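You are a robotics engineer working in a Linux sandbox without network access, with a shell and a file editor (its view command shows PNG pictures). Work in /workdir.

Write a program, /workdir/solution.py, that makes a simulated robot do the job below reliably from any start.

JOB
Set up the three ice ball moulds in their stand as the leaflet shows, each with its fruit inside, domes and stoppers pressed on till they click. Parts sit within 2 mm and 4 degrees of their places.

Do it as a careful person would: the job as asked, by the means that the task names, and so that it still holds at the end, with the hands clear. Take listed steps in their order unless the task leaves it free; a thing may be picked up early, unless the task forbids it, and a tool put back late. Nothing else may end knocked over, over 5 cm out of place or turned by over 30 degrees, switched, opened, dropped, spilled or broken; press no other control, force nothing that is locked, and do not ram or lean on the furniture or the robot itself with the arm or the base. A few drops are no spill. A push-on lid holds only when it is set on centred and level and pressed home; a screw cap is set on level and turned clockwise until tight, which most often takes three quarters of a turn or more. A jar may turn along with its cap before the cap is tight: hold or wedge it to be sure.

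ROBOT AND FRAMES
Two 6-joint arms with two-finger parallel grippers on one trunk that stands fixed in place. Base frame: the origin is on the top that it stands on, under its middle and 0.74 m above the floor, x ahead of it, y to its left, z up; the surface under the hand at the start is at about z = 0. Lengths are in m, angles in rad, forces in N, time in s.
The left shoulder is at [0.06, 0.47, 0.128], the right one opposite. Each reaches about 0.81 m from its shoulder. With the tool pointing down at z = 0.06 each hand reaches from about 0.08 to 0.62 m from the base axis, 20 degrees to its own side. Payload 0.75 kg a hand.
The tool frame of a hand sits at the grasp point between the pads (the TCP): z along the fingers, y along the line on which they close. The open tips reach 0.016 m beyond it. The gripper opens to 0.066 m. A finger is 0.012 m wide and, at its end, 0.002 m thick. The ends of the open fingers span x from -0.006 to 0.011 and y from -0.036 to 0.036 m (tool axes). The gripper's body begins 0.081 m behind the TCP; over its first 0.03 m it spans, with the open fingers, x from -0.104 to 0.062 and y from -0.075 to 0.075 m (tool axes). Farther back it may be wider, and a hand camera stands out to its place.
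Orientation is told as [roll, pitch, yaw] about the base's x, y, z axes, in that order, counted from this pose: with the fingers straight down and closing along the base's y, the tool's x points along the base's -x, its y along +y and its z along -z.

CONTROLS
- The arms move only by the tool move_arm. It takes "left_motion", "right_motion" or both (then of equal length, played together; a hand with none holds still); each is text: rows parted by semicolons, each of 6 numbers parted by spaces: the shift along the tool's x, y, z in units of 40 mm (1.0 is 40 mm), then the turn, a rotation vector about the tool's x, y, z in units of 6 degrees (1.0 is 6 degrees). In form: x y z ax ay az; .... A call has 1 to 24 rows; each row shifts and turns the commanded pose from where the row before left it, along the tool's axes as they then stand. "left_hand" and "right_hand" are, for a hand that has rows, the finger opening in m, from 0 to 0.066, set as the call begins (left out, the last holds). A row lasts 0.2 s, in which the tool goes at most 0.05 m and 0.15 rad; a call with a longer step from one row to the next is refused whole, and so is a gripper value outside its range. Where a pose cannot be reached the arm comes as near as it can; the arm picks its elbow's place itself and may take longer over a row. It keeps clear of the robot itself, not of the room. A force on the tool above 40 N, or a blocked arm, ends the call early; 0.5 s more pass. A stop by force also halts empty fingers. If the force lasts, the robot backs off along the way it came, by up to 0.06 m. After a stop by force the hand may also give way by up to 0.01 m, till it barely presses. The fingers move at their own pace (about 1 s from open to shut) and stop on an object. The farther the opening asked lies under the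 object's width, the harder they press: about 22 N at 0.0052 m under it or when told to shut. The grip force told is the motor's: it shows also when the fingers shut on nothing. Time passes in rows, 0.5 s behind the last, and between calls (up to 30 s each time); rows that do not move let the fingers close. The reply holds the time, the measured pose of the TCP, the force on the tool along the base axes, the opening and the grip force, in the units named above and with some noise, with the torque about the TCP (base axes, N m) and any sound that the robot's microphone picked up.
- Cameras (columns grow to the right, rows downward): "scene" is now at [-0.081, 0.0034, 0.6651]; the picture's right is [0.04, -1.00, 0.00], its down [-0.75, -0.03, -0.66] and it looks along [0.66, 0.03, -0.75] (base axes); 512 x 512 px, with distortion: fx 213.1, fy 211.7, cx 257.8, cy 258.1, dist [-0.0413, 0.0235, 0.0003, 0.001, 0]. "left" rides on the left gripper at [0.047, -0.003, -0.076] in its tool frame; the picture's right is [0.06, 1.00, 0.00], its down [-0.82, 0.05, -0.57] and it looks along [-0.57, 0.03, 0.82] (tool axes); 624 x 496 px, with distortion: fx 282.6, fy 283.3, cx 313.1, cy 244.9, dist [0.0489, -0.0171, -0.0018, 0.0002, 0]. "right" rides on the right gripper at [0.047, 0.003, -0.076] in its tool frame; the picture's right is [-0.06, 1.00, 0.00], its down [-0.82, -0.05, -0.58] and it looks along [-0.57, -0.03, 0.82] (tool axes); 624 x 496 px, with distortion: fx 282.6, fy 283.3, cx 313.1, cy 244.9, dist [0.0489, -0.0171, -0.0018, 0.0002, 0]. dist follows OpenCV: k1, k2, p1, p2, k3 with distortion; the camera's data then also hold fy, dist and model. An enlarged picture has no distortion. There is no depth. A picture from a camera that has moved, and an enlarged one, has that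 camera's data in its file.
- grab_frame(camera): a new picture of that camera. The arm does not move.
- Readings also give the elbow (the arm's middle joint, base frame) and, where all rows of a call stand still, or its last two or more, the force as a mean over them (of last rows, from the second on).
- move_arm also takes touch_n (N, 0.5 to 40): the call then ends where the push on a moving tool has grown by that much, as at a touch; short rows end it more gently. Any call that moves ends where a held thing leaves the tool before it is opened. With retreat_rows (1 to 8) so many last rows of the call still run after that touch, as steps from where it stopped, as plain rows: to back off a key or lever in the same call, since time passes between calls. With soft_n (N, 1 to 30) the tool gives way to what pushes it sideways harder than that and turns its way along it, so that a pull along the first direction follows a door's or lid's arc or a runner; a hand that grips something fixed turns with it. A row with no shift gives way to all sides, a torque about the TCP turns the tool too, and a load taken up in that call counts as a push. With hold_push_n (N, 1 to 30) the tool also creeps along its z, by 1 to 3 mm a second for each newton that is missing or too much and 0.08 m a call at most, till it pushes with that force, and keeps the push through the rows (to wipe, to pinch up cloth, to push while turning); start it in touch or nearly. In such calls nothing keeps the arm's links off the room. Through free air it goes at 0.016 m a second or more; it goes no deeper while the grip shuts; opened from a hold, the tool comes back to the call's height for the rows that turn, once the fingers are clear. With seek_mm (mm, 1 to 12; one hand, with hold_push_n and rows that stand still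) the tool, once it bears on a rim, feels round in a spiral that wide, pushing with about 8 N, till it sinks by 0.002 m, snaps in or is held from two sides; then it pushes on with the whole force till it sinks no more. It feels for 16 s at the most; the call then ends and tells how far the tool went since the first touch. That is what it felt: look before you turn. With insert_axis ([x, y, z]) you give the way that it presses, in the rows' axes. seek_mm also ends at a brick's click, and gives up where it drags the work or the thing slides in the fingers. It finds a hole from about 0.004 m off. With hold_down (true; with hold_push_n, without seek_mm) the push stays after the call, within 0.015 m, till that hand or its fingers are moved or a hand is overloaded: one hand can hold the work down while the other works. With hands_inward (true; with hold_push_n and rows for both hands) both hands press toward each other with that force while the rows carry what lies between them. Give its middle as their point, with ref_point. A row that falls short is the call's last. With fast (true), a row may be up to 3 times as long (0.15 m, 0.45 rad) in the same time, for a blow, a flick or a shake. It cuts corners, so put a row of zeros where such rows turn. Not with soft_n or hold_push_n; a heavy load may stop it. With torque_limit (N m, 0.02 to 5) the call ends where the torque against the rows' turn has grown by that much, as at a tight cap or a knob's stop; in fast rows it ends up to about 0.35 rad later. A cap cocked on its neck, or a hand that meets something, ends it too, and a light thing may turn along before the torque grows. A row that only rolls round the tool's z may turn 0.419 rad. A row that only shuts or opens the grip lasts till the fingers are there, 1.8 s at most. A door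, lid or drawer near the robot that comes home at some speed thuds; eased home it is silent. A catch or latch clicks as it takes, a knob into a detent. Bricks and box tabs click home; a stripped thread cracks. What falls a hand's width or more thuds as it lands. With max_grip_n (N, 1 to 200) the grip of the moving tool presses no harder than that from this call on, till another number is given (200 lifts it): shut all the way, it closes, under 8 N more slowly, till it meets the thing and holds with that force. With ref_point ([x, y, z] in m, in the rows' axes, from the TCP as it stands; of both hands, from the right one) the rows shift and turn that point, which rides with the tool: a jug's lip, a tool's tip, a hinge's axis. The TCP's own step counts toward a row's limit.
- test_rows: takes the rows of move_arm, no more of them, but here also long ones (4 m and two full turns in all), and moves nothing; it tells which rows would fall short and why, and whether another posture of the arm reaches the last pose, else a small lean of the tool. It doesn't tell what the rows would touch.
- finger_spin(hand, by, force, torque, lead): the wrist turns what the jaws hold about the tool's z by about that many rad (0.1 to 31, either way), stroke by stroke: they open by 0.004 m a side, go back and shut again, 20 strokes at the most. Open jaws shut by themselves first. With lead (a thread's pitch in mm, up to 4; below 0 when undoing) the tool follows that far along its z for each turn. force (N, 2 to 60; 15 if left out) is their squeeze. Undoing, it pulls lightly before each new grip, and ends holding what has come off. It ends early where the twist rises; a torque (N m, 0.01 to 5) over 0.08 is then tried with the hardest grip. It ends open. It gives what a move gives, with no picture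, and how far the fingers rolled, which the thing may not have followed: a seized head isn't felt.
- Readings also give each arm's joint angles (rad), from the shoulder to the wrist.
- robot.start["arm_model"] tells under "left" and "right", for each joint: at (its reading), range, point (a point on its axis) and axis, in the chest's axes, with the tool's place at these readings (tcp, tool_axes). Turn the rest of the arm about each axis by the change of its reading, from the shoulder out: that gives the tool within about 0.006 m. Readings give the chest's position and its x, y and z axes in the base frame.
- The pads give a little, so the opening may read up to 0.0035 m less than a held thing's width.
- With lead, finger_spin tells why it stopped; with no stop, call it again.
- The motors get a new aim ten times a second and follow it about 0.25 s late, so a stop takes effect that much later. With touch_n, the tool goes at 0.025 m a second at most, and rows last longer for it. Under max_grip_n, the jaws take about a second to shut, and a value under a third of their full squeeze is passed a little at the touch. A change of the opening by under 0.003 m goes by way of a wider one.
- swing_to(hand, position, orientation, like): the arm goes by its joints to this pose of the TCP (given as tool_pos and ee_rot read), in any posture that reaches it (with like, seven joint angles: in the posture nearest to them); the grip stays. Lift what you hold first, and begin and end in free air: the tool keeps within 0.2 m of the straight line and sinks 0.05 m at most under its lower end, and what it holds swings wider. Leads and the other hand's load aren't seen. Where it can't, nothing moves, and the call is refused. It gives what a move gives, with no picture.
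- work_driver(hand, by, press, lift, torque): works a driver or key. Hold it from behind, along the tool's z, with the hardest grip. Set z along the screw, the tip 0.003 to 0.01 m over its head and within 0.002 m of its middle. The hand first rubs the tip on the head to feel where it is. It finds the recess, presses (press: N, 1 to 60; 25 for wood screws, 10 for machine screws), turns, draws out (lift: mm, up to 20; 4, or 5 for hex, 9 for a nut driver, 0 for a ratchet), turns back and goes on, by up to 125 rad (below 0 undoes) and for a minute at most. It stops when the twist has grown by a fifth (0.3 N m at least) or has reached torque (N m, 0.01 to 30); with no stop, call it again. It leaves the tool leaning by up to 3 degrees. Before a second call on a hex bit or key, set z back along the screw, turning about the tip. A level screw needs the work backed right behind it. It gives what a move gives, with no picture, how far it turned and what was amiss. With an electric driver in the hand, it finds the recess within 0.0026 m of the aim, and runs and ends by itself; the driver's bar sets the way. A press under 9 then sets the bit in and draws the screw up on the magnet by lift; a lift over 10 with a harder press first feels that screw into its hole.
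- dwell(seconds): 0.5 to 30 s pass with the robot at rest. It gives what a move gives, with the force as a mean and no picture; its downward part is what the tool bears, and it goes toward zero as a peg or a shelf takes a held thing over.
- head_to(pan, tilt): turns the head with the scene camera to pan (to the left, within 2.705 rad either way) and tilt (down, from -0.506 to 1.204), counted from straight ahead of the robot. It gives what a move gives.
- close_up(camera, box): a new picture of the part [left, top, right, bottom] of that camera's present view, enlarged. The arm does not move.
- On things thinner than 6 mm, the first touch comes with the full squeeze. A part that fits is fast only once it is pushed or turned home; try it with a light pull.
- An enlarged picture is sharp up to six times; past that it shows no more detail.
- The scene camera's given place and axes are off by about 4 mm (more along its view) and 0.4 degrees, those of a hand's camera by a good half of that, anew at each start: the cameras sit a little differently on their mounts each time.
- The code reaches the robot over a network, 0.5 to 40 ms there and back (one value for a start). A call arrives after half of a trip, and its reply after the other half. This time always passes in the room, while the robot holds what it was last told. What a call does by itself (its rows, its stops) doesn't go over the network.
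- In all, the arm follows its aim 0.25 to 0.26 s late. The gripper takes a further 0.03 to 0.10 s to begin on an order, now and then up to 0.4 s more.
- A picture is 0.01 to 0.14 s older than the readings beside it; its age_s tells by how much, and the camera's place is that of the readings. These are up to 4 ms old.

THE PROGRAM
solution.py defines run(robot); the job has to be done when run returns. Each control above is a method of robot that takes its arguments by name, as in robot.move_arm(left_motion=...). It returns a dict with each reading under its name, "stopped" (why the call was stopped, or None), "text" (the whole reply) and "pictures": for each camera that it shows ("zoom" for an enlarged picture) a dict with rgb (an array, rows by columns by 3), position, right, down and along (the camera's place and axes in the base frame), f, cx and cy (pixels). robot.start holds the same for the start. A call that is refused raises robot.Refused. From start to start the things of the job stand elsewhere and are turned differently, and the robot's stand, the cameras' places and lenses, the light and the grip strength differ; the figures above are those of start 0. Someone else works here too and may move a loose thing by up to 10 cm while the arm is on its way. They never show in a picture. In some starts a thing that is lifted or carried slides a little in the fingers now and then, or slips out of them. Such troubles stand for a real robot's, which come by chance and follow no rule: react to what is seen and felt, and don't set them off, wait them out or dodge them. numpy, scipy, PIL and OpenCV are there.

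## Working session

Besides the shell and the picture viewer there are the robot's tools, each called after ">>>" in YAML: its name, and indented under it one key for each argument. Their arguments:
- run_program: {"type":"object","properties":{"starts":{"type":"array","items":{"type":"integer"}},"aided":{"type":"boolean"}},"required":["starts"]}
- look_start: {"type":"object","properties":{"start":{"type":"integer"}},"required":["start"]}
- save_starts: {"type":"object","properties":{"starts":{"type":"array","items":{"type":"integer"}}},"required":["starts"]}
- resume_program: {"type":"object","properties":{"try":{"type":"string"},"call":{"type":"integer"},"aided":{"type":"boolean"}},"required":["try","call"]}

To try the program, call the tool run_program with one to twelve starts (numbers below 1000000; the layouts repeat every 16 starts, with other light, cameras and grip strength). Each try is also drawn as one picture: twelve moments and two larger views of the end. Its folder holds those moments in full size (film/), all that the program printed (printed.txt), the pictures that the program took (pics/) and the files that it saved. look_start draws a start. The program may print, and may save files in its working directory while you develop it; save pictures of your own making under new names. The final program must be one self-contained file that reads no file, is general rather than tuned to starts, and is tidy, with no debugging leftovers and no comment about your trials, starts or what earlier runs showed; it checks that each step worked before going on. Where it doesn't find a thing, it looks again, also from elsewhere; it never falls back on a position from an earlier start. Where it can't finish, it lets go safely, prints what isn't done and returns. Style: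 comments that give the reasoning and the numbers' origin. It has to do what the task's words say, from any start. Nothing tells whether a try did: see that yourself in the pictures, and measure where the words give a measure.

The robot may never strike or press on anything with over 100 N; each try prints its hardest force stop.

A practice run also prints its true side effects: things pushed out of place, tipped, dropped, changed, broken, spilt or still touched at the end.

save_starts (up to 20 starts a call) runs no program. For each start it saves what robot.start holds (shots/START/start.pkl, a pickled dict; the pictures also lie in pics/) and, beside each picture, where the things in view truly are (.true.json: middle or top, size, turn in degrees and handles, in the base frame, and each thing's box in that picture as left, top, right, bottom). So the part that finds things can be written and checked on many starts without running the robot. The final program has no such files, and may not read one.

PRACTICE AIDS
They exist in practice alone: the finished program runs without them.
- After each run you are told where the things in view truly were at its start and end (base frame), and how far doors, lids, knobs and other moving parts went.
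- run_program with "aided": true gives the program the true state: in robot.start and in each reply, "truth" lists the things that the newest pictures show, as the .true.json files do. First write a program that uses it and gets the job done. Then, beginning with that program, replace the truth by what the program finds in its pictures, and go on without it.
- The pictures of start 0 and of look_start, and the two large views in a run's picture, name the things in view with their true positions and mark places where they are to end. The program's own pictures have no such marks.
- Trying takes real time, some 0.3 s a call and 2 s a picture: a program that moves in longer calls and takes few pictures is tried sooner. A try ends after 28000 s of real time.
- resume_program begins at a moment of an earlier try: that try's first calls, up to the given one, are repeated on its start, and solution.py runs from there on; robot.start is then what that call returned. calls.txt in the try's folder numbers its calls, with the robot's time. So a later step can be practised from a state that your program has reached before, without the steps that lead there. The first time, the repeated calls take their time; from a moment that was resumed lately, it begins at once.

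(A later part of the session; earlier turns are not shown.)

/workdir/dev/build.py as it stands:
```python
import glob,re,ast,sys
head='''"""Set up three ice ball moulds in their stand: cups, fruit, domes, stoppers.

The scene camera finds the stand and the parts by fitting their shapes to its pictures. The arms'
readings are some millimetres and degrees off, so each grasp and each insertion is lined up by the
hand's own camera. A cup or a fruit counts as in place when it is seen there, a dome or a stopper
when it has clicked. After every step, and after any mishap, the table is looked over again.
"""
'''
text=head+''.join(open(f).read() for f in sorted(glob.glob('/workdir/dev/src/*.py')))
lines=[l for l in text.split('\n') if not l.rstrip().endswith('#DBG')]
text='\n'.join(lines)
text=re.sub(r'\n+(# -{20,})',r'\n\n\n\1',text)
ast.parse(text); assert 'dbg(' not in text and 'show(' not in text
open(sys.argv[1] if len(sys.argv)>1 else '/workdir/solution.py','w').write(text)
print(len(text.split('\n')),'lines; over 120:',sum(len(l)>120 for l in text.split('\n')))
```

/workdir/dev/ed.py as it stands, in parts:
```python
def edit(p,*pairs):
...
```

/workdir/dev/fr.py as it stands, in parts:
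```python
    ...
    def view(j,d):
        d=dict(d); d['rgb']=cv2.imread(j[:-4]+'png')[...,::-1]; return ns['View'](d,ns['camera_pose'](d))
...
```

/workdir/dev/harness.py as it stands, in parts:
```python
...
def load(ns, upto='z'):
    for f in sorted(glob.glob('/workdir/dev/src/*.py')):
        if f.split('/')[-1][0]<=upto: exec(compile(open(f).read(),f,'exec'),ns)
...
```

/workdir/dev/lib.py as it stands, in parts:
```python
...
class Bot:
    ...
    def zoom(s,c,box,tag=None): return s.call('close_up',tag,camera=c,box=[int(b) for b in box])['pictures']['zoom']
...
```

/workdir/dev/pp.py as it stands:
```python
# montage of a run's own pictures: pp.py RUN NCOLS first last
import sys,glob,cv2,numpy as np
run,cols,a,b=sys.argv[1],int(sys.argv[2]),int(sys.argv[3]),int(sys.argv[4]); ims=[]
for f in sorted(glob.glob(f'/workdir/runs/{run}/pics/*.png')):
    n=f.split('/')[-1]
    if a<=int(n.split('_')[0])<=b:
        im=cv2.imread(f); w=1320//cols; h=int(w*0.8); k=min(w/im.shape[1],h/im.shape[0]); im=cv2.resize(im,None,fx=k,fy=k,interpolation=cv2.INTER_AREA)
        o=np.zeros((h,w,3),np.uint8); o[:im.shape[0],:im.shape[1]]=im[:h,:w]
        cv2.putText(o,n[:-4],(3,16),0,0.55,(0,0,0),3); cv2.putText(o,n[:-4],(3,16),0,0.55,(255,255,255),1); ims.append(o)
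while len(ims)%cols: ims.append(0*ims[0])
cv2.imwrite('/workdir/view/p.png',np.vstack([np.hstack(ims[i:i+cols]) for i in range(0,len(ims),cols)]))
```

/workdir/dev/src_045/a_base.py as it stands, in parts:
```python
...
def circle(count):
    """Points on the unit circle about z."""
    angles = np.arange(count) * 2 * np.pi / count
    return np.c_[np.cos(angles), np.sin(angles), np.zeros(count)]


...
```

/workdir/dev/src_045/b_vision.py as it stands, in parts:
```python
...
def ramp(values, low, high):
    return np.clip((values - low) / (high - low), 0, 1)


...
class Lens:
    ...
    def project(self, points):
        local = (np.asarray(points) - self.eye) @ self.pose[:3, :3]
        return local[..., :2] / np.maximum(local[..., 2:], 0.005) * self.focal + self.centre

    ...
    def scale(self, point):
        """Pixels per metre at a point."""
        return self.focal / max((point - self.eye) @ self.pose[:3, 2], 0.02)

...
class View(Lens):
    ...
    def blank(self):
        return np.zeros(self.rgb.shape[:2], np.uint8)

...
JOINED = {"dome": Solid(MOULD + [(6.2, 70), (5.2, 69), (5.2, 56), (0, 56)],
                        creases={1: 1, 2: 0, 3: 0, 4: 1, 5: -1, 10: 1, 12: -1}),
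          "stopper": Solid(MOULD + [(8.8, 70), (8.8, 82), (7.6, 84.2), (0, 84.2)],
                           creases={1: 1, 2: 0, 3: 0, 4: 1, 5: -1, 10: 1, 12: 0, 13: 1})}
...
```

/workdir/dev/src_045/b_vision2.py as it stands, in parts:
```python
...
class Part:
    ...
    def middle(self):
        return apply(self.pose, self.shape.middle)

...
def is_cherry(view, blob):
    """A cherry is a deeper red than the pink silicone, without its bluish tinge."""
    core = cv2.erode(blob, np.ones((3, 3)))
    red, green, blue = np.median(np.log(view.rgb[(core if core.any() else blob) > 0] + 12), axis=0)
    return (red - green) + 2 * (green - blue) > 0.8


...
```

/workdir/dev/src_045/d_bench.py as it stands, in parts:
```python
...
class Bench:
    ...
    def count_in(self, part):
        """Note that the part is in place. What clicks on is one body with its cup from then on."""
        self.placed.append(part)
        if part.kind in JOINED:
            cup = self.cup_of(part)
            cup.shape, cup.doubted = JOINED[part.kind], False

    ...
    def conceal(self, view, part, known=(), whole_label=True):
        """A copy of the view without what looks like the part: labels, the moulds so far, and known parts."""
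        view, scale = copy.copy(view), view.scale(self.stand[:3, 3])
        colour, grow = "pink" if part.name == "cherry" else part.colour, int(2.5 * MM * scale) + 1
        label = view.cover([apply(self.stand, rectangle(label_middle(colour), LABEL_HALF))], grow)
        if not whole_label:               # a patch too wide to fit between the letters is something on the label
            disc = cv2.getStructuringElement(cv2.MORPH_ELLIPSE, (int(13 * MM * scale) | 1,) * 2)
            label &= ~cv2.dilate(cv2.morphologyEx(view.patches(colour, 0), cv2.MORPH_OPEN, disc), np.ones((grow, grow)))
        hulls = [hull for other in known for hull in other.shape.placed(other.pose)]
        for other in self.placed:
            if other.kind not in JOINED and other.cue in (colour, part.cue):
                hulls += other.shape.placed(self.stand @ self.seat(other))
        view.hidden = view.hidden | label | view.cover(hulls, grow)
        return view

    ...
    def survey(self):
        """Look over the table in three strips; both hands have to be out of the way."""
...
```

View /workdir/view/p.png

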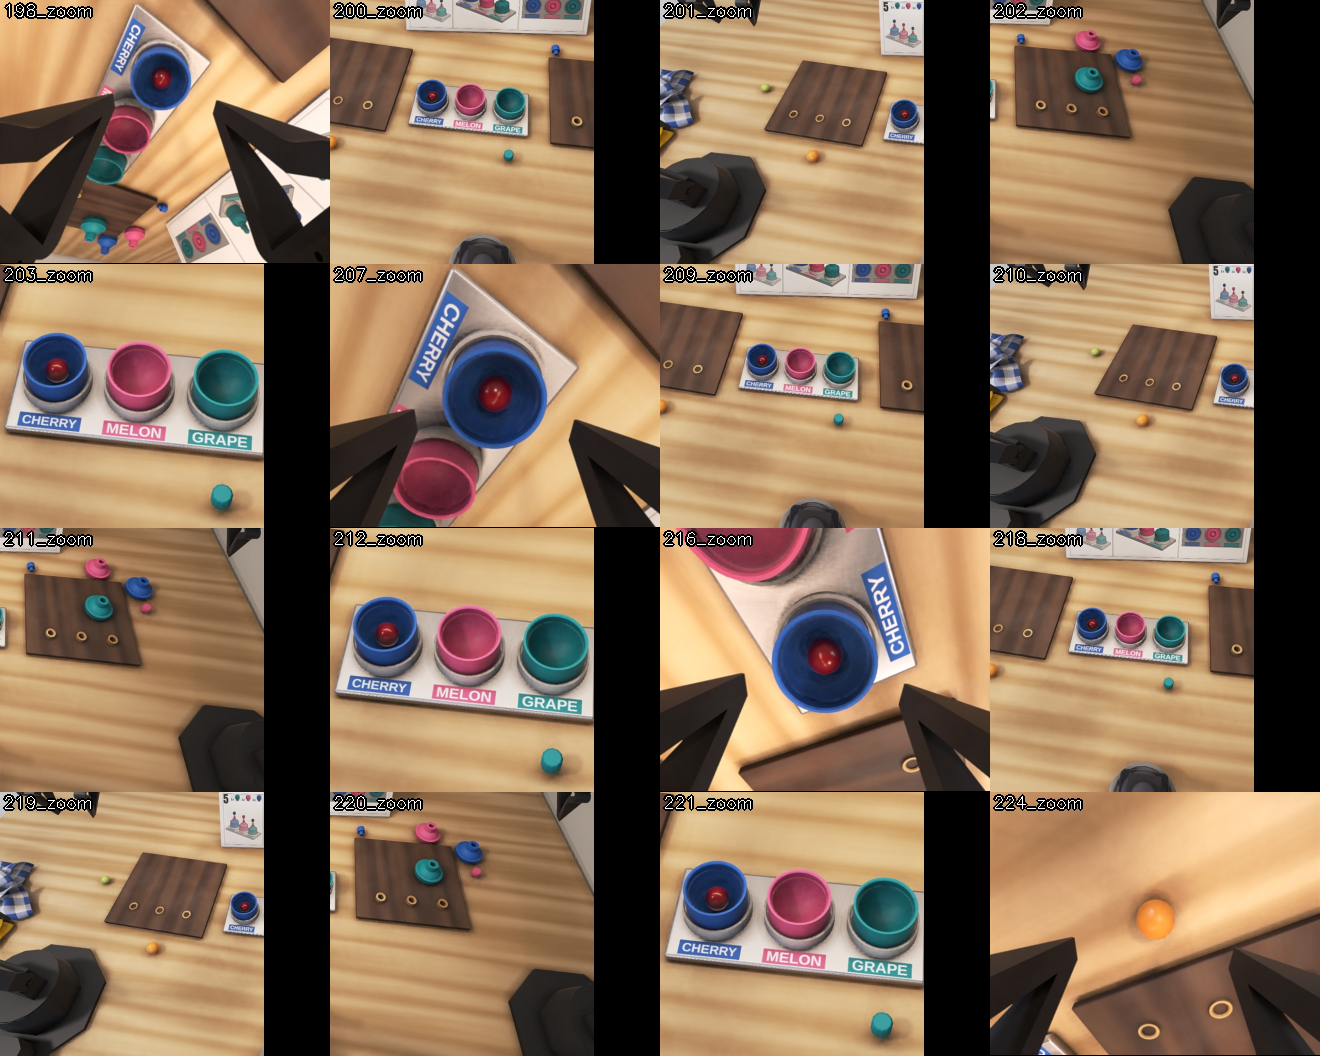

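```bash
cd /workdir; grep -n "def sightings" -A95 dev/src/b_vision2.py; grep -n "def judge_fruit" -B2 -A32 dev/src/b_vision2.py; grep -n "^class Part" -A62 dev/src/*.py | cut -d- -f3- | cut -c1-125
```

```text
317:def sightings(view, part, floors_at, depth_spread, focus):
318-    """All convincing fits of the part, as (score, part, pose).
319-
320-    floors_at(place) gives the heights at which it may rest there, none where it isn't looked for.
321-    `focus` is a point at about its distance.
322-    """
323-    fits = []
324-    if part.kind == "fruit":
325-        spots = spots_of(view, part.cue, part.shape.radius * view.scale(focus))
326-        spots = [(spot, floors_at(view.on_level(spot, 15 * MM))) for spot in spots]
327-        for spot, floors in [(spot, floors) for spot, floors in spots if floors][:8]:
328-            fits.append(fit_fruit(view, spot, part, floors[0], depth_spread))
329-        return [(score, part, pose) for score, pose in fits if score > 0.3]
330-    least, most = AREAS[part.kind]
331-    size = 1.05 * np.hypot(part.shape.radius, part.shape.height / 2)
332-
333-    def fitted(blob):
334-        floors = floors_at(view.on_level(centroid(blob), 20 * MM))
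335-        return [fit_part(view, blob, part, floor, depth_spread) for floor in floors
336-                if least < true_area(view, blob, floor + 15 * MM) < most]
337-
338-    for blob in blobs(view, view.patches(part.colour, 0.008 * view.scale(focus))):
339-        area = true_area(view, blob, 20 * MM)
340-        if not (part.colour == "pink" and area < 700e-6 and is_cherry(view, blob)):
341-            whole = fitted(blob)
342-            fits += whole
343-            if max((score for score, _ in whole), default=0) < 1.15 and 1.5 * least < area < 2.5 * most:
344-                for lump in lumps(blob, size * view.scale(view.on_level(centroid(blob), 20 * MM))):
345-                    fits += [(score - 0.05, pose) for score, pose in fitted(lump)]
346-    return [(score, part, pose) for score, pose in fits if score > 0.9]
347-
348-
349-def askew_poses(view, part, seat, coloured, backdrop):
350-    """The likeliest poses of a cup or dome that has missed its seat, by the patch of its colour.
351-
352-    It stands on the rim, or dips into the seat by up to 50 degrees with its middle hardly raised.
353-    """
354-    shape, poses = part.shape, []
355-    around = Ball(shape.height / MM + 56)
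356-    near = view.cover(around.placed(shifted(seat, shape.middle - around.middle))) & ~view.hidden
357-    if shape in OPEN_NECKED:              # its dark hole stands out better than its outline
358-        mark, spots = shape.height * UP, spots_of(view, "dark", 5 * MM * view.scale(seat[:3, 3]))
359-        pixels = [pixel for pixel in spots if near[pixel[1], pixel[0]]][:4]
360-    else:
361-        mark, pixels = shape.middle, [centroid(coloured & near & ~backdrop)]
362-    near &= coloured | ~view.cover(RING.placed(pose_of(SOCKETS[part.colour])))        # the ring may hide its foot
363-    for pixel, axis, rise in itertools.product(pixels, ASKEW_AXES, (3 * MM, 12 * MM)):
364-        pose = shifted(seat, shape.middle + rise * UP) @ pose_of(rotation=turn_onto(UP, axis)) @ pose_of(-shape.middle)
365-        poses.append(shifted(pose, view.on_level(pixel, apply(pose, mark)[2]) - apply(pose, mark)))
366-
367-    def likeness(pose):
368-        alike = overlap((view.cover(shape.placed(pose)) | backdrop) & near, coloured & near)
369-        return alike + (0.3 * min(hole_depth(view, shape, pose), 0.5) if shape in OPEN_NECKED else 0)
370-
371-    return sorted([pose for pose in poses if gap_between(pose, seat)[0] < 0.035], key=likeness)[-14:]
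372-
373-
374-def fit_on_seat(view, part, seat, mounted):
375-    """The pose of a part that sits in its seat or lies askew on it, or None; all in the stand's frame."""
376-    if part.kind == "fruit":
377-        pose, _ = refine(view, seat, part.edges, part.shape.middle, [0.004, 0.004, 0.002] + [DEG] * 3, narrowing(14))
378-        dbg('   fruit', judge_fruit(view, pose, part, by_hue=False))  #DBG
379-        return pose if judge_fruit(view, pose, part, by_hue=False) > 0.2 else None
380-    alike = [body for body in mounted if body.colour == part.colour]
381-    if part.kind == "stopper":
382-        # It hardly shows against its dome, but it covers the hole. Unpressed, it stands a little proud.
383-        stopped = any(hole_depth(view, body.solid, body.pose) < 0.35 for body in alike)
384-        return shifted(seat, 3.5 * MM * UP) if stopped else None
385-    label = rectangle(label_middle(part.colour), LABEL_HALF)
386-    backdrop = view.cover([label] + [hull for body in alike for hull in body.solid.placed(body.pose)])
387-    backdrop = cv2.erode(backdrop, np.ones((3, 3)))
388-    coloured = view.patches(part.colour, 0.008 * view.scale(seat[:3, 3]))
389-
390-    def edges_at(pose):
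391-        """Against its mould or label, its outline shows only by light and shade."""
392-        eye = apply(inverse(pose), view.eye)
393-        outline, *inner = [edges.only(unblocked(apply(pose, edges.points), view.eye, RINGS))
394-                           for edges in part.edges(eye)]
395-        merges = sample(backdrop, view.project(apply(pose, outline.points))) > 0
396-        return [outline.only(~merges), Edges(outline.points, outline.tangents).only(merges)] + inner
397-
398-    def score(pose):
399-        outline, *rest = [support(view, pose, edges, 1.5) for edges in edges_at(pose)]
400-        rest, body = np.concatenate(rest), view.cover(part.shape.placed(pose))
401-        inside = cv2.erode(body, np.ones((5, 5))) & ~view.hidden
402-        stray = 1 - np.count_nonzero(inside & coloured) / max(np.count_nonzero(inside), 1)
403-        whole = ramp(stray, 0.45, 0.25) if part.kind == "cup" else ramp(stray, 0.2, 0.08)
404-        if part.shape in OPEN_NECKED:
405-            whole *= ramp(hole_depth(view, part.shape, pose), 0.2, 0.4)
406-        return whole * (0.6 * outline.sum() / (len(outline) + 5) + 0.4 * rest.sum() / (len(rest) + 5))
407-
408-    def fitted(pose):
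409-        for reaches in (narrowing(4 * MM * view.scale(seat[:3, 3]))[:-2], (4, 3, 2), (3, 2)):
410-            groups = edges_at(pose)
411-            pose, _ = refine(view, pose, lambda eye: groups, part.shape.middle, [0.004] * 3 + [6 * DEG] * 3, reaches)
412-        return score(pose), pose
286-
287-
288:def judge_fruit(view, pose, part, by_hue=True):
289-    """From 0 to 1, how well the picture shows the fruit there. In a cup, its hue takes on the cup's."""
290-    disc = view.cover(part.shape.placed(pose))
291-    rim = max(3, int(0.2 * part.shape.radius * view.scale(pose[:3, 3])))
292-    inside = cv2.erode(disc, np.ones((rim, rim))) & ~view.hidden
293-    around = cv2.dilate(disc, np.ones((3 * rim, 3 * rim))) & ~cv2.dilate(disc, np.ones((rim, rim))) & ~view.hidden
294-    if np.count_nonzero(inside) < 20 or np.count_nonzero(around) < 10:
295-        return 0.0
296-    cue = view.cue(part.cue)
297-    # Its brighter half may be glare, but the cue must be high all over the rest, which rules out
298-    # the boards' hollow rings and the wood's grain.
299-    glare = view.rgb[inside > 0, 1] > np.median(view.rgb[inside > 0, 1])
300-    filled = ramp(np.percentile(cue[inside > 0][~glare], 20) - np.median(cue[around > 0]), 0.1, 0.6)
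301-    redness = np.percentile(np.log((view.rgb[inside > 0, 0] + 12) / (view.rgb[inside > 0, 1] + 12)), 85)
302-    hue_fits = {"cherry": ramp(redness, 0.7, 1.0) * is_cherry(view, inside), "melon ball": ramp(redness, 0.0, 0.2),
303-                "grape": ramp(redness, 0.3, 0.1)}[part.name] if by_hue else 1
304-    outline = part.borne_out(view, pose)[0]
305-    return float(filled * hue_fits * outline.sum() / max(len(outline), 20))
306-
307-
308-def spots_of(view, name, size):
309-    """Pixels where the cue stands out in a spot of about that radius, best first."""
310-    cue = view.cue(name)
311-    spot = cv2.GaussianBlur(cue, (0, 0), 0.45 * size) - cv2.GaussianBlur(cue, (0, 0), 1.2 * size)
312-    peaks = (spot >= cv2.dilate(spot, np.ones((int(size) * 2 + 1,) * 2))) & (spot > 0.15) & (view.hidden == 0)
313-    rows, columns = np.nonzero(peaks)
314-    return np.c_[columns, rows][np.argsort(-spot[rows, columns])]
315-
316-
317-def sightings(view, part, floors_at, depth_spread, focus):
318-    """All convincing fits of the part, as (score, part, pose).
319-
320-    floors_at(place) gives the heights at which it may rest there, none where it isn't looked for.
dev/src/b_vision2.py:151:class Part:
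    """One of the twelve things to be set up."""

    def __init__(self, kind, colour):
        self.kind, self.colour = kind, colour
        if kind == "fruit":
            self.name, self.shape = FRUITS[colour][0], Ball(FRUITS[colour][1])
            self.cue = "red" if self.name == "cherry" else "yellow"
        else:
            self.name, self.shape, self.cue = f"{colour} {kind}", SHAPES[kind], colour
        self.pose = None                  # where it lies, if that is known
        self.lost_at = None               # where it last left sight or the hand
        self.missed_at = []               # where a hand's camera has looked for it in vain
        self.grasps = []                  # the tool's poses in the tries so far
        self.snags = 0                    # how often the fingers have not got round it
        self.grip = None                  # how it is to be taken, or is held
        self.clicked = False              # whether it has snapped home
        self.doubted = False              # whether it has been checked again since it last grew

    @property
    def middle(self):
        return apply(self.pose, self.shape.middle)

    def edges(self, eye):
        return self.shape.edges(eye, self.cue)

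    def borne_out(self, view, pose):
        """Support of the outline, and of the edges within it."""
        outline, *inner = [support(view, pose, edges) for edges in self.edges(apply(inverse(pose), view.eye))]
        return outline, np.concatenate(inner + [np.zeros(0)])


def lowest(shape, pose):
    return min(hull[:, 2].min() for hull in shape.placed(pose))


def centroid(mask):
    moments = cv2.moments(mask, True)
    return np.array([moments["m10"], moments["m01"]]) / max(moments["m00"], 1)


def overlap(a, b):
    return np.count_nonzero(a & b) / max(np.count_nonzero(a | b), 1)


def blobs(view, mask):
    """Each connected patch of the mask, holes filled."""
    mask = cv2.morphologyEx(mask & ~view.hidden, cv2.MORPH_OPEN, np.ones((3, 3)))
    for contour in cv2.findContours(mask, cv2.RETR_EXTERNAL, cv2.CHAIN_APPROX_SIMPLE)[0]:
        if cv2.contourArea(contour) > 40:
            yield cv2.drawContours(view.blank(), [contour], 0, 1, -1) & ~view.hidden


def lumps(blob, size):
    """The thickest parts of a blob, each cut to that radius: parts of one colour may touch in the view."""
    depth = cv2.distanceTransform(blob, cv2.DIST_L2, 5)
    for _ in range(3):
        _, deepest, _, centre = cv2.minMaxLoc(depth)
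        if deepest > 0.4 * size:
            yield blob & cv2.circle(np.zeros_like(blob), centre, int(size), 1, -1)
            cv2.circle(depth, centre, int(max(size, 1.3 * deepest)), 0, -1)
```

```bash
cd /workdir/dev; cat > sv.py <<'E'
# offline: fruit sightings in the surveys of a built run.  sv.py RUN first-pic ...
import sys,glob,json,cv2,numpy as np,harness
ns={}; harness.load(ns); ns['dbg']=ns['show']=lambda *a,**k:None
def pic(run,n,kind='zoom'):
    d=json.load(open(f'/workdir/runs/{run}/pics/{n:03d}_{kind}.json')); d['rgb']=cv2.imread(f'/workdir/runs/{run}/pics/{n:03d}_{kind}.png')[...,::-1]; return d
def bench_of(run):
    import pickle
    st=pickle.load(open(sorted(glob.glob('/workdir/shots/*/start.pkl'))[0],'rb')); st['pictures']['scene']=pic(run,0,'scene')
    class R:
        start=st; q=[]
        def close_up(s,**k): return {'pictures':{'zoom':pic(run,s.q.pop(0))}}
    r=R(); b=ns['Bench'](r); r.q=[3,4,5]; b.survey(); return b,r
if __name__=='__main__':
    run=sys.argv[1]; b,r=bench_of(run); P={p.name:p for p in b.parts}
    print({p.name:None if p.pose is None else np.round(p.middle,3).tolist() for p in b.parts if p.kind=='fruit'})
    for n in ('blue cup','pink cup','teal cup','cherry'): b.count_in(P[n])
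    ad=b.adopt
    def adopt(found):
        print([(round(s,2),p.name,np.round(ns['apply'](q,p.shape.middle),3).tolist()) for s,p,q in found if p.kind=='fruit']); return ad(found)
    b.adopt=adopt
    for n in map(int,sys.argv[2:]):
        for p in b.loose:
            if p.kind=='fruit': p.pose=None
        r.q=[n,n+1,n+2,n+3]; b.survey()
E
python3 sv.py 046_start455 200 209 218
```

```text
{'cherry': [0.255, 0.33, 0.022], 'melon ball': [0.177, 0.3, 0.012], 'grape': [0.33, 0.472, 0.01]}
[(np.float64(0.64), 'melon ball', [0.288, 0.128, 0.018]), (np.float64(0.65), 'melon ball', [0.175, 0.298, 0.017]), (np.float64(0.67), 'melon ball', [0.288, 0.128, 0.017]), (np.float64(0.61), 'grape', [0.327, 0.469, 0.016])]
[(np.float64(0.64), 'melon ball', [0.288, 0.127, 0.018]), (np.float64(0.65), 'melon ball', [0.175, 0.298, 0.017]), (np.float64(0.67), 'melon ball', [0.288, 0.128, 0.017]), (np.float64(0.6), 'grape', [0.327, 0.468, 0.016])]
[(np.float64(0.63), 'melon ball', [0.288, 0.128, 0.018]), (np.float64(0.65), 'melon ball', [0.175, 0.298, 0.017]), (np.float64(0.67), 'melon ball', [0.288, 0.128, 0.017]), (np.float64(0.59), 'grape', [0.327, 0.469, 0.016])]
```

```bash
cd /workdir/dev; grep -n "def is_cherry" -A9 src/b_vision2.py; grep -n "def fit_fruit" -A14 src/b_vision2.py; cat > sv2.py <<'E'
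# redness of the melon ball and of the cherry, in the first survey and in the hands' pictures of built runs
import sys,glob,json,numpy as np,cv2
from sv import *
from multiprocessing import Pool
def red(view,mid,r):
    m=view.blank(); c=view.project(mid); cv2.circle(m,tuple(int(v) for v in np.round(c)),int(0.8*r*view.scale(mid)),1,-1)
    return np.percentile(np.log((view.rgb[m>0,0]+12)/(view.rgb[m>0,1]+12)),85)
def one(run):
    cv2.setNumThreads(1)
    b,r=bench_of(run); out=[run[-4:]]
    for name in ('melon ball','cherry'):
        p=next(q for q in b.parts if q.name==name)
        if p.pose is None: out.append((name,None)); continue
        vs=[ns['View'](pic(run,n),b.lens.pose) for n in (3,4,5)]; v=min(vs,key=lambda v:np.abs(v.project(p.middle)-v.size/2).max())
        vals=[red(v,p.middle,p.shape.radius)]
        for j in sorted(glob.glob(f'/workdir/runs/{run}/pics/*zoom.json')):
            d=json.load(open(j)); e=np.array(d['position'])
            if 0.13<e[2]<0.2 and np.linalg.norm((e-p.middle)[:2])<0.07 and d['f']>350:
                d=pic(run,int(j.split('/')[-1][:3])); v=ns['View'](d,ns['camera_pose'](d))
                f=ns['sightings'](v,p,lambda pl:[p.middle[2]-p.shape.radius] if np.linalg.norm((pl-p.middle)[:2])<0.03 else [],0.01,p.middle)
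                if f: vals.append(red(v,ns['apply'](max(f,key=lambda x:x[0])[2],p.shape.middle),p.shape.radius)); break
        out.append(np.round(vals,2).tolist())
    return out
if __name__=='__main__':
    runs=[r.split('/')[-1] for p in ('039','04[0-26]','045') for r in sorted(glob.glob(f'/workdir/runs/{p}_*')) if glob.glob(r+'/pics/003_zoom.json')]
    with Pool(6) as P: R=P.map(one,runs)
    for k,n in ((1,'melon'),(2,'cherry')):
        for i,c in enumerate(('scene','hand')):
            v=[r[k][i] for r in R if isinstance(r[k],list) and len(r[k])>i]; print(n,c,len(v),np.sort(v)[[0,1,2,len(v)//2,-3,-2,-1]])
    print([r for r in R if not isinstance(r[1],list) or not isinstance(r[2],list)])
E
nproc; time python3 sv2.py
```

```text
221:def is_cherry(view, blob):
222-    """A cherry is a deeper red than the pink silicone, without its bluish tinge."""
223-    core = cv2.erode(blob, np.ones((3, 3)))
224-    red, green, blue = np.median(np.log(view.rgb[(core if core.any() else blob) > 0] + 12), axis=0)
225-    return (red - green) + 2 * (green - blue) > 0.8
226-
227-
228-def hole_depth(view, shape, pose):
229-    """How much darker the hole in its neck is than the neck's top: 0 if stopped, 0.5 and more if open."""
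230-    rings = [apply(pose, radius * circle(24) + shape.height * UP) for radius in (2.5 * MM, 8.5 * MM)]
278:def fit_fruit(view, pixel, part, floor, depth_spread):
279-    """The fruit fitted near a pixel, as (score, pose); the score is low where it is not this fruit."""
280-    ball = part.shape
281-    pose = pose_of(view.on_level(pixel, ball.radius + floor) - ball.middle)
282-    size = ball.radius * view.scale(pose[:3, 3])
283-    pose, _ = refine(view, pose, part.edges, ball.middle, [0.01, 0.01, depth_spread] + [DEG] * 3,
284-                     narrowing(0.4 * size + 2))
285-    return judge_fruit(view, pose, part), pose
286-
287-
288-def judge_fruit(view, pose, part, by_hue=True):
289-    """From 0 to 1, how well the picture shows the fruit there. In a cup, its hue takes on the cup's."""
290-    disc = view.cover(part.shape.placed(pose))
291-    rim = max(3, int(0.2 * part.shape.radius * view.scale(pose[:3, 3])))
292-    inside = cv2.erode(disc, np.ones((rim, rim))) & ~view.hidden
2
melon scene 37 [0.27000001 0.31999999 0.34       0.43000001 0.47999999 0.47999999
 0.50999999]
melon hand 37 [0.23       0.23       0.27000001 0.40000001 0.49000001 0.5
 0.56      ]
cherry scene 37 [1.23000002 1.24000001 1.25       1.34000003 1.48000002 1.5
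 1.50999999]
cherry hand 37 [1.28999996 1.33000004 1.34000003 1.42999995 1.5        1.51999998
 1.52999997]
[]
real	4m44.969s
user	9m12.273s
sys	0m3.698s
```

```bash
cd /workdir/dev; python3 - <<'E'
from ed import edit
edit('b_vision2.py',('''    hue_fits = {"cherry": ramp(redness, 0.7, 1.0) * is_cherry(view, inside), "melon ball": ramp(redness, 0.0, 0.2),
                "grape": ramp(redness, 0.3, 0.1)}[part.name] if by_hue else 1
''','''    # A grape's redness is about 0, a melon ball's 0.4 and a cherry's 1.4.
    hue_fits = {"cherry": ramp(redness, 0.7, 1.0) * is_cherry(view, inside),
                "melon ball": ramp(redness, 0.0, 0.2) * ramp(redness, 1.15, 0.9),
                "grape": ramp(redness, 0.3, 0.1)}[part.name] if by_hue else 1
'''))
E
python3 sv.py 046_start455 200
python3 - <<'E'
from ed import edit
edit('d_bench.py',('''            if other.kind not in JOINED and other.cue in (colour, part.cue):
''','''            if other.kind not in JOINED and other.cue == colour or other.kind == part.kind == "fruit":
'''))
E
python3 sv.py 046_start455 200; cd ..; python3 - <<'E'
import glob,json
for run in ('046_start6313',):
    out=[]
    for j in sorted(glob.glob(f'runs/{run}/pics/*zoom.json')):
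        d=json.load(open(j)); n=int(j.split('/')[-1][:3])
        if 320<n: out.append(f"{n}:"+('S' if d['position'][2]>0.55 else '[%.2f %.2f %.2f]'%tuple(d['position'])))
    print(' '.join(out))
E
```

```text
{'cherry': [0.255, 0.33, 0.022], 'melon ball': [0.177, 0.3, 0.012], 'grape': [0.33, 0.472, 0.01]}
[(np.float64(0.65), 'melon ball', [0.175, 0.298, 0.017]), (np.float64(0.61), 'grape', [0.327, 0.469, 0.016])]
{'cherry': [0.255, 0.33, 0.022], 'melon ball': [0.177, 0.3, 0.012], 'grape': [0.33, 0.472, 0.01]}
[(np.float64(0.65), 'melon ball', [0.175, 0.298, 0.017]), (np.float64(0.61), 'grape', [0.327, 0.469, 0.016])]
325:[0.25 -0.08 0.18] 328:[0.25 -0.08 0.16] 335:S 336:S 337:S 338:S 341:[0.24 -0.05 0.15] 344:[0.24 -0.07 0.11] 346:[0.24 -0.07 0.11] 351:[0.25 -0.07 0.11] 356:[0.25 0.19 0.18] 358:[0.25 0.19 0.17] 360:[0.25 0.19 0.17] 370:S 371:S 372:S 373:S 377:[0.41 -0.31 0.15] 380:S 381:S 382:S 383:S 387:[0.46 -0.41 0.15] 390:[0.51 -0.39 0.16] 393:[0.50 -0.39 0.13] 397:[0.49 -0.39 0.13] 402:[0.39 0.02 0.07] 409:S 410:S 411:S 412:S 416:[0.40 0.15 0.16] 419:[0.39 0.24 0.09] 422:[0.39 0.22 0.06] 426:[0.39 0.21 0.07] 432:[0.32 0.06 0.20] 434:[0.32 0.06 0.18] 445:[0.26 0.07 0.21] 450:[0.32 0.06 0.20] 452:[0.32 0.06 0.18] 459:S 460:S 461:S 462:S 465:[0.31 -0.02 0.13] 468:[0.34 -0.03 0.15] 471:[0.35 -0.03 0.11] 473:[0.35 -0.03 0.11] 475:[0.35 -0.03 0.11] 480:[0.36 -0.03 0.11] 484:[0.26 -0.08 0.19] 486:[0.27 -0.08 0.18] 488:[0.26 -0.08 0.18] 490:[0.27 -0.08 0.18] 497:S 498:S 499:S 500:S
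```

```bash
cd /workdir; python3 dev/pp.py 046_start6313 4 372 426
```

```text
(no output)
```

View /workdir/view/p.png

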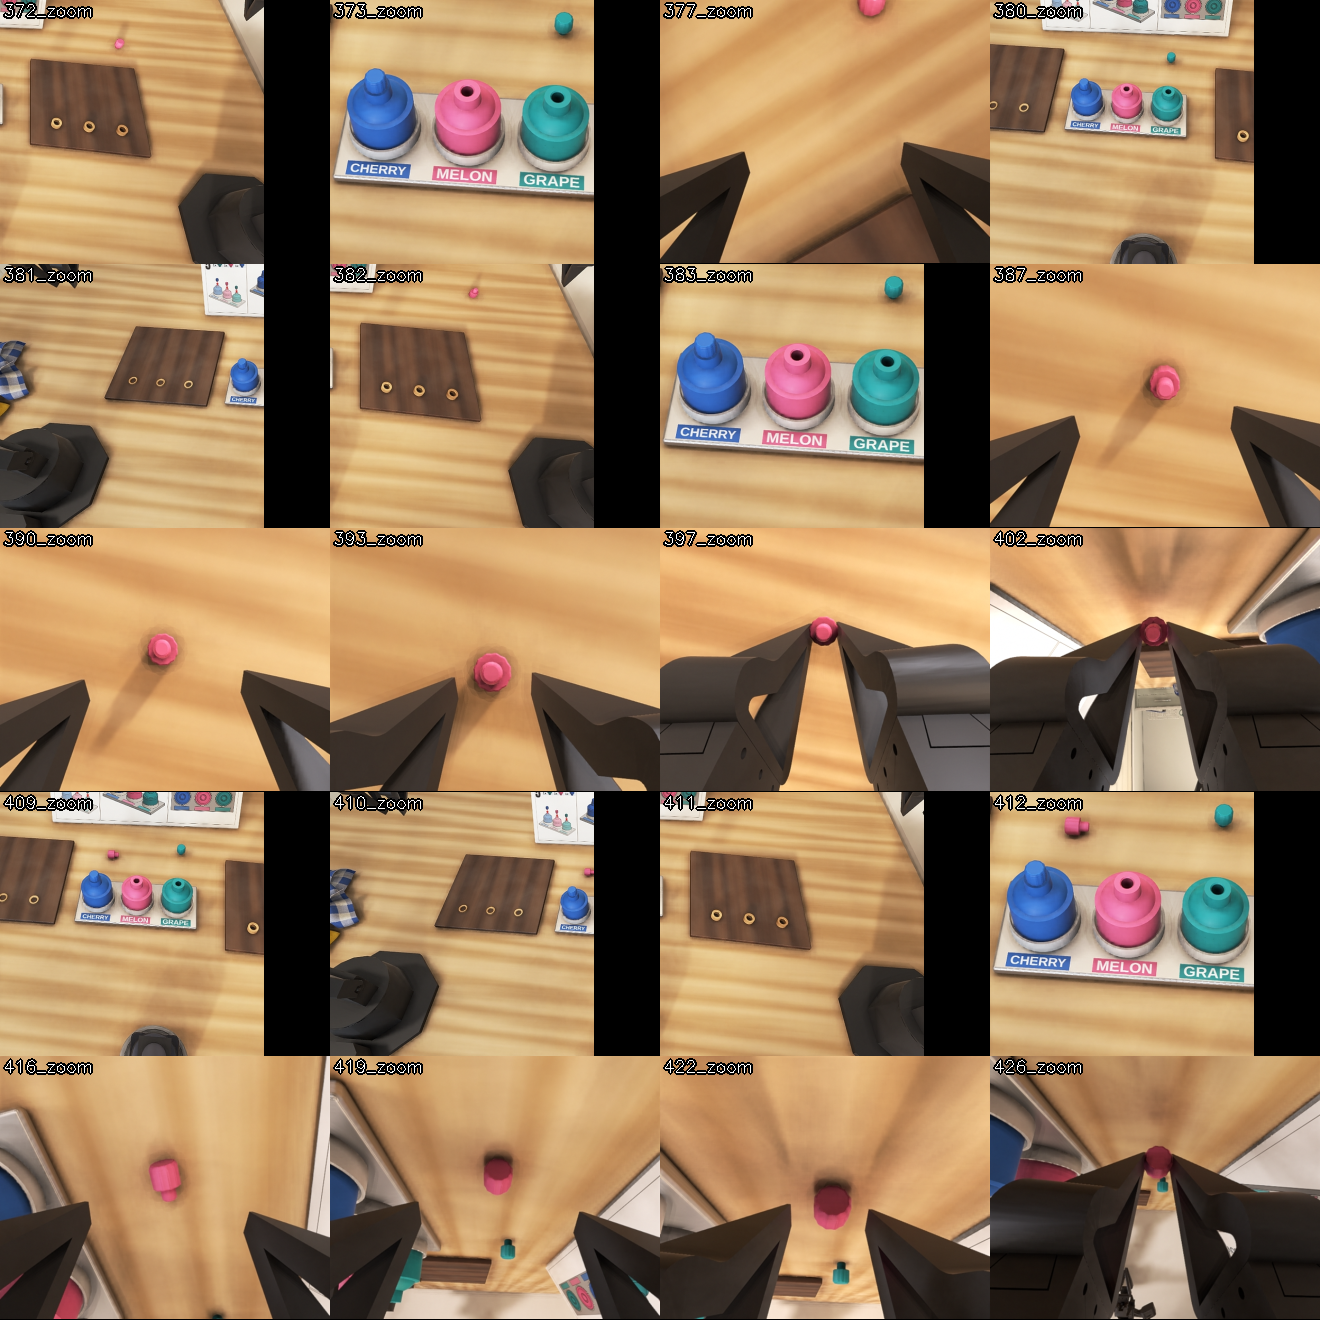

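```bash
cd /workdir; python3 dev/build.py; python3 dev/build.py /tmp/built.py; python3 dev/lint.py; cp solution.py dev/built_047.py; rm -rf dev/src_047; cp -r dev/src dev/src_047; diff dev/built_045.py solution.py; grep -n -i -E "#.*(trial|tries|earlier|debug|todo|practice|start [0-9]|runs? )|truth|open\(|imwrite|pickle" solution.py
```

```text
2298 lines; over 120: 0
2298 lines; over 120: 0
undefined set()
731c731,733
<     hue_fits = {"cherry": ramp(redness, 0.7, 1.0) * is_cherry(view, inside), "melon ball": ramp(redness, 0.0, 0.2),
---
>     # A grape's redness is about 0, a melon ball's 0.4 and a cherry's 1.4.
>     hue_fits = {"cherry": ramp(redness, 0.7, 1.0) * is_cherry(view, inside),
>                 "melon ball": ramp(redness, 0.0, 0.2) * ramp(redness, 1.15, 0.9),
1253c1255
<             if other.kind not in JOINED and other.cue in (colour, part.cue):
---
>             if other.kind not in JOINED and other.cue == colour or other.kind == part.kind == "fruit":
530:# the lines that run back from them (measured in the hand cameras' pictures).
593:        self.grasps = []                  # the tool's poses in the tries so far
846:        # Of many tries, one is bound to fit a little better by chance.
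1064:            # A search that runs out leaves the commanded pose deep in the work; a stop resets it.
1165:        if contour[..., 1].min() < 10:    # it is tall, and runs out of the picture
```

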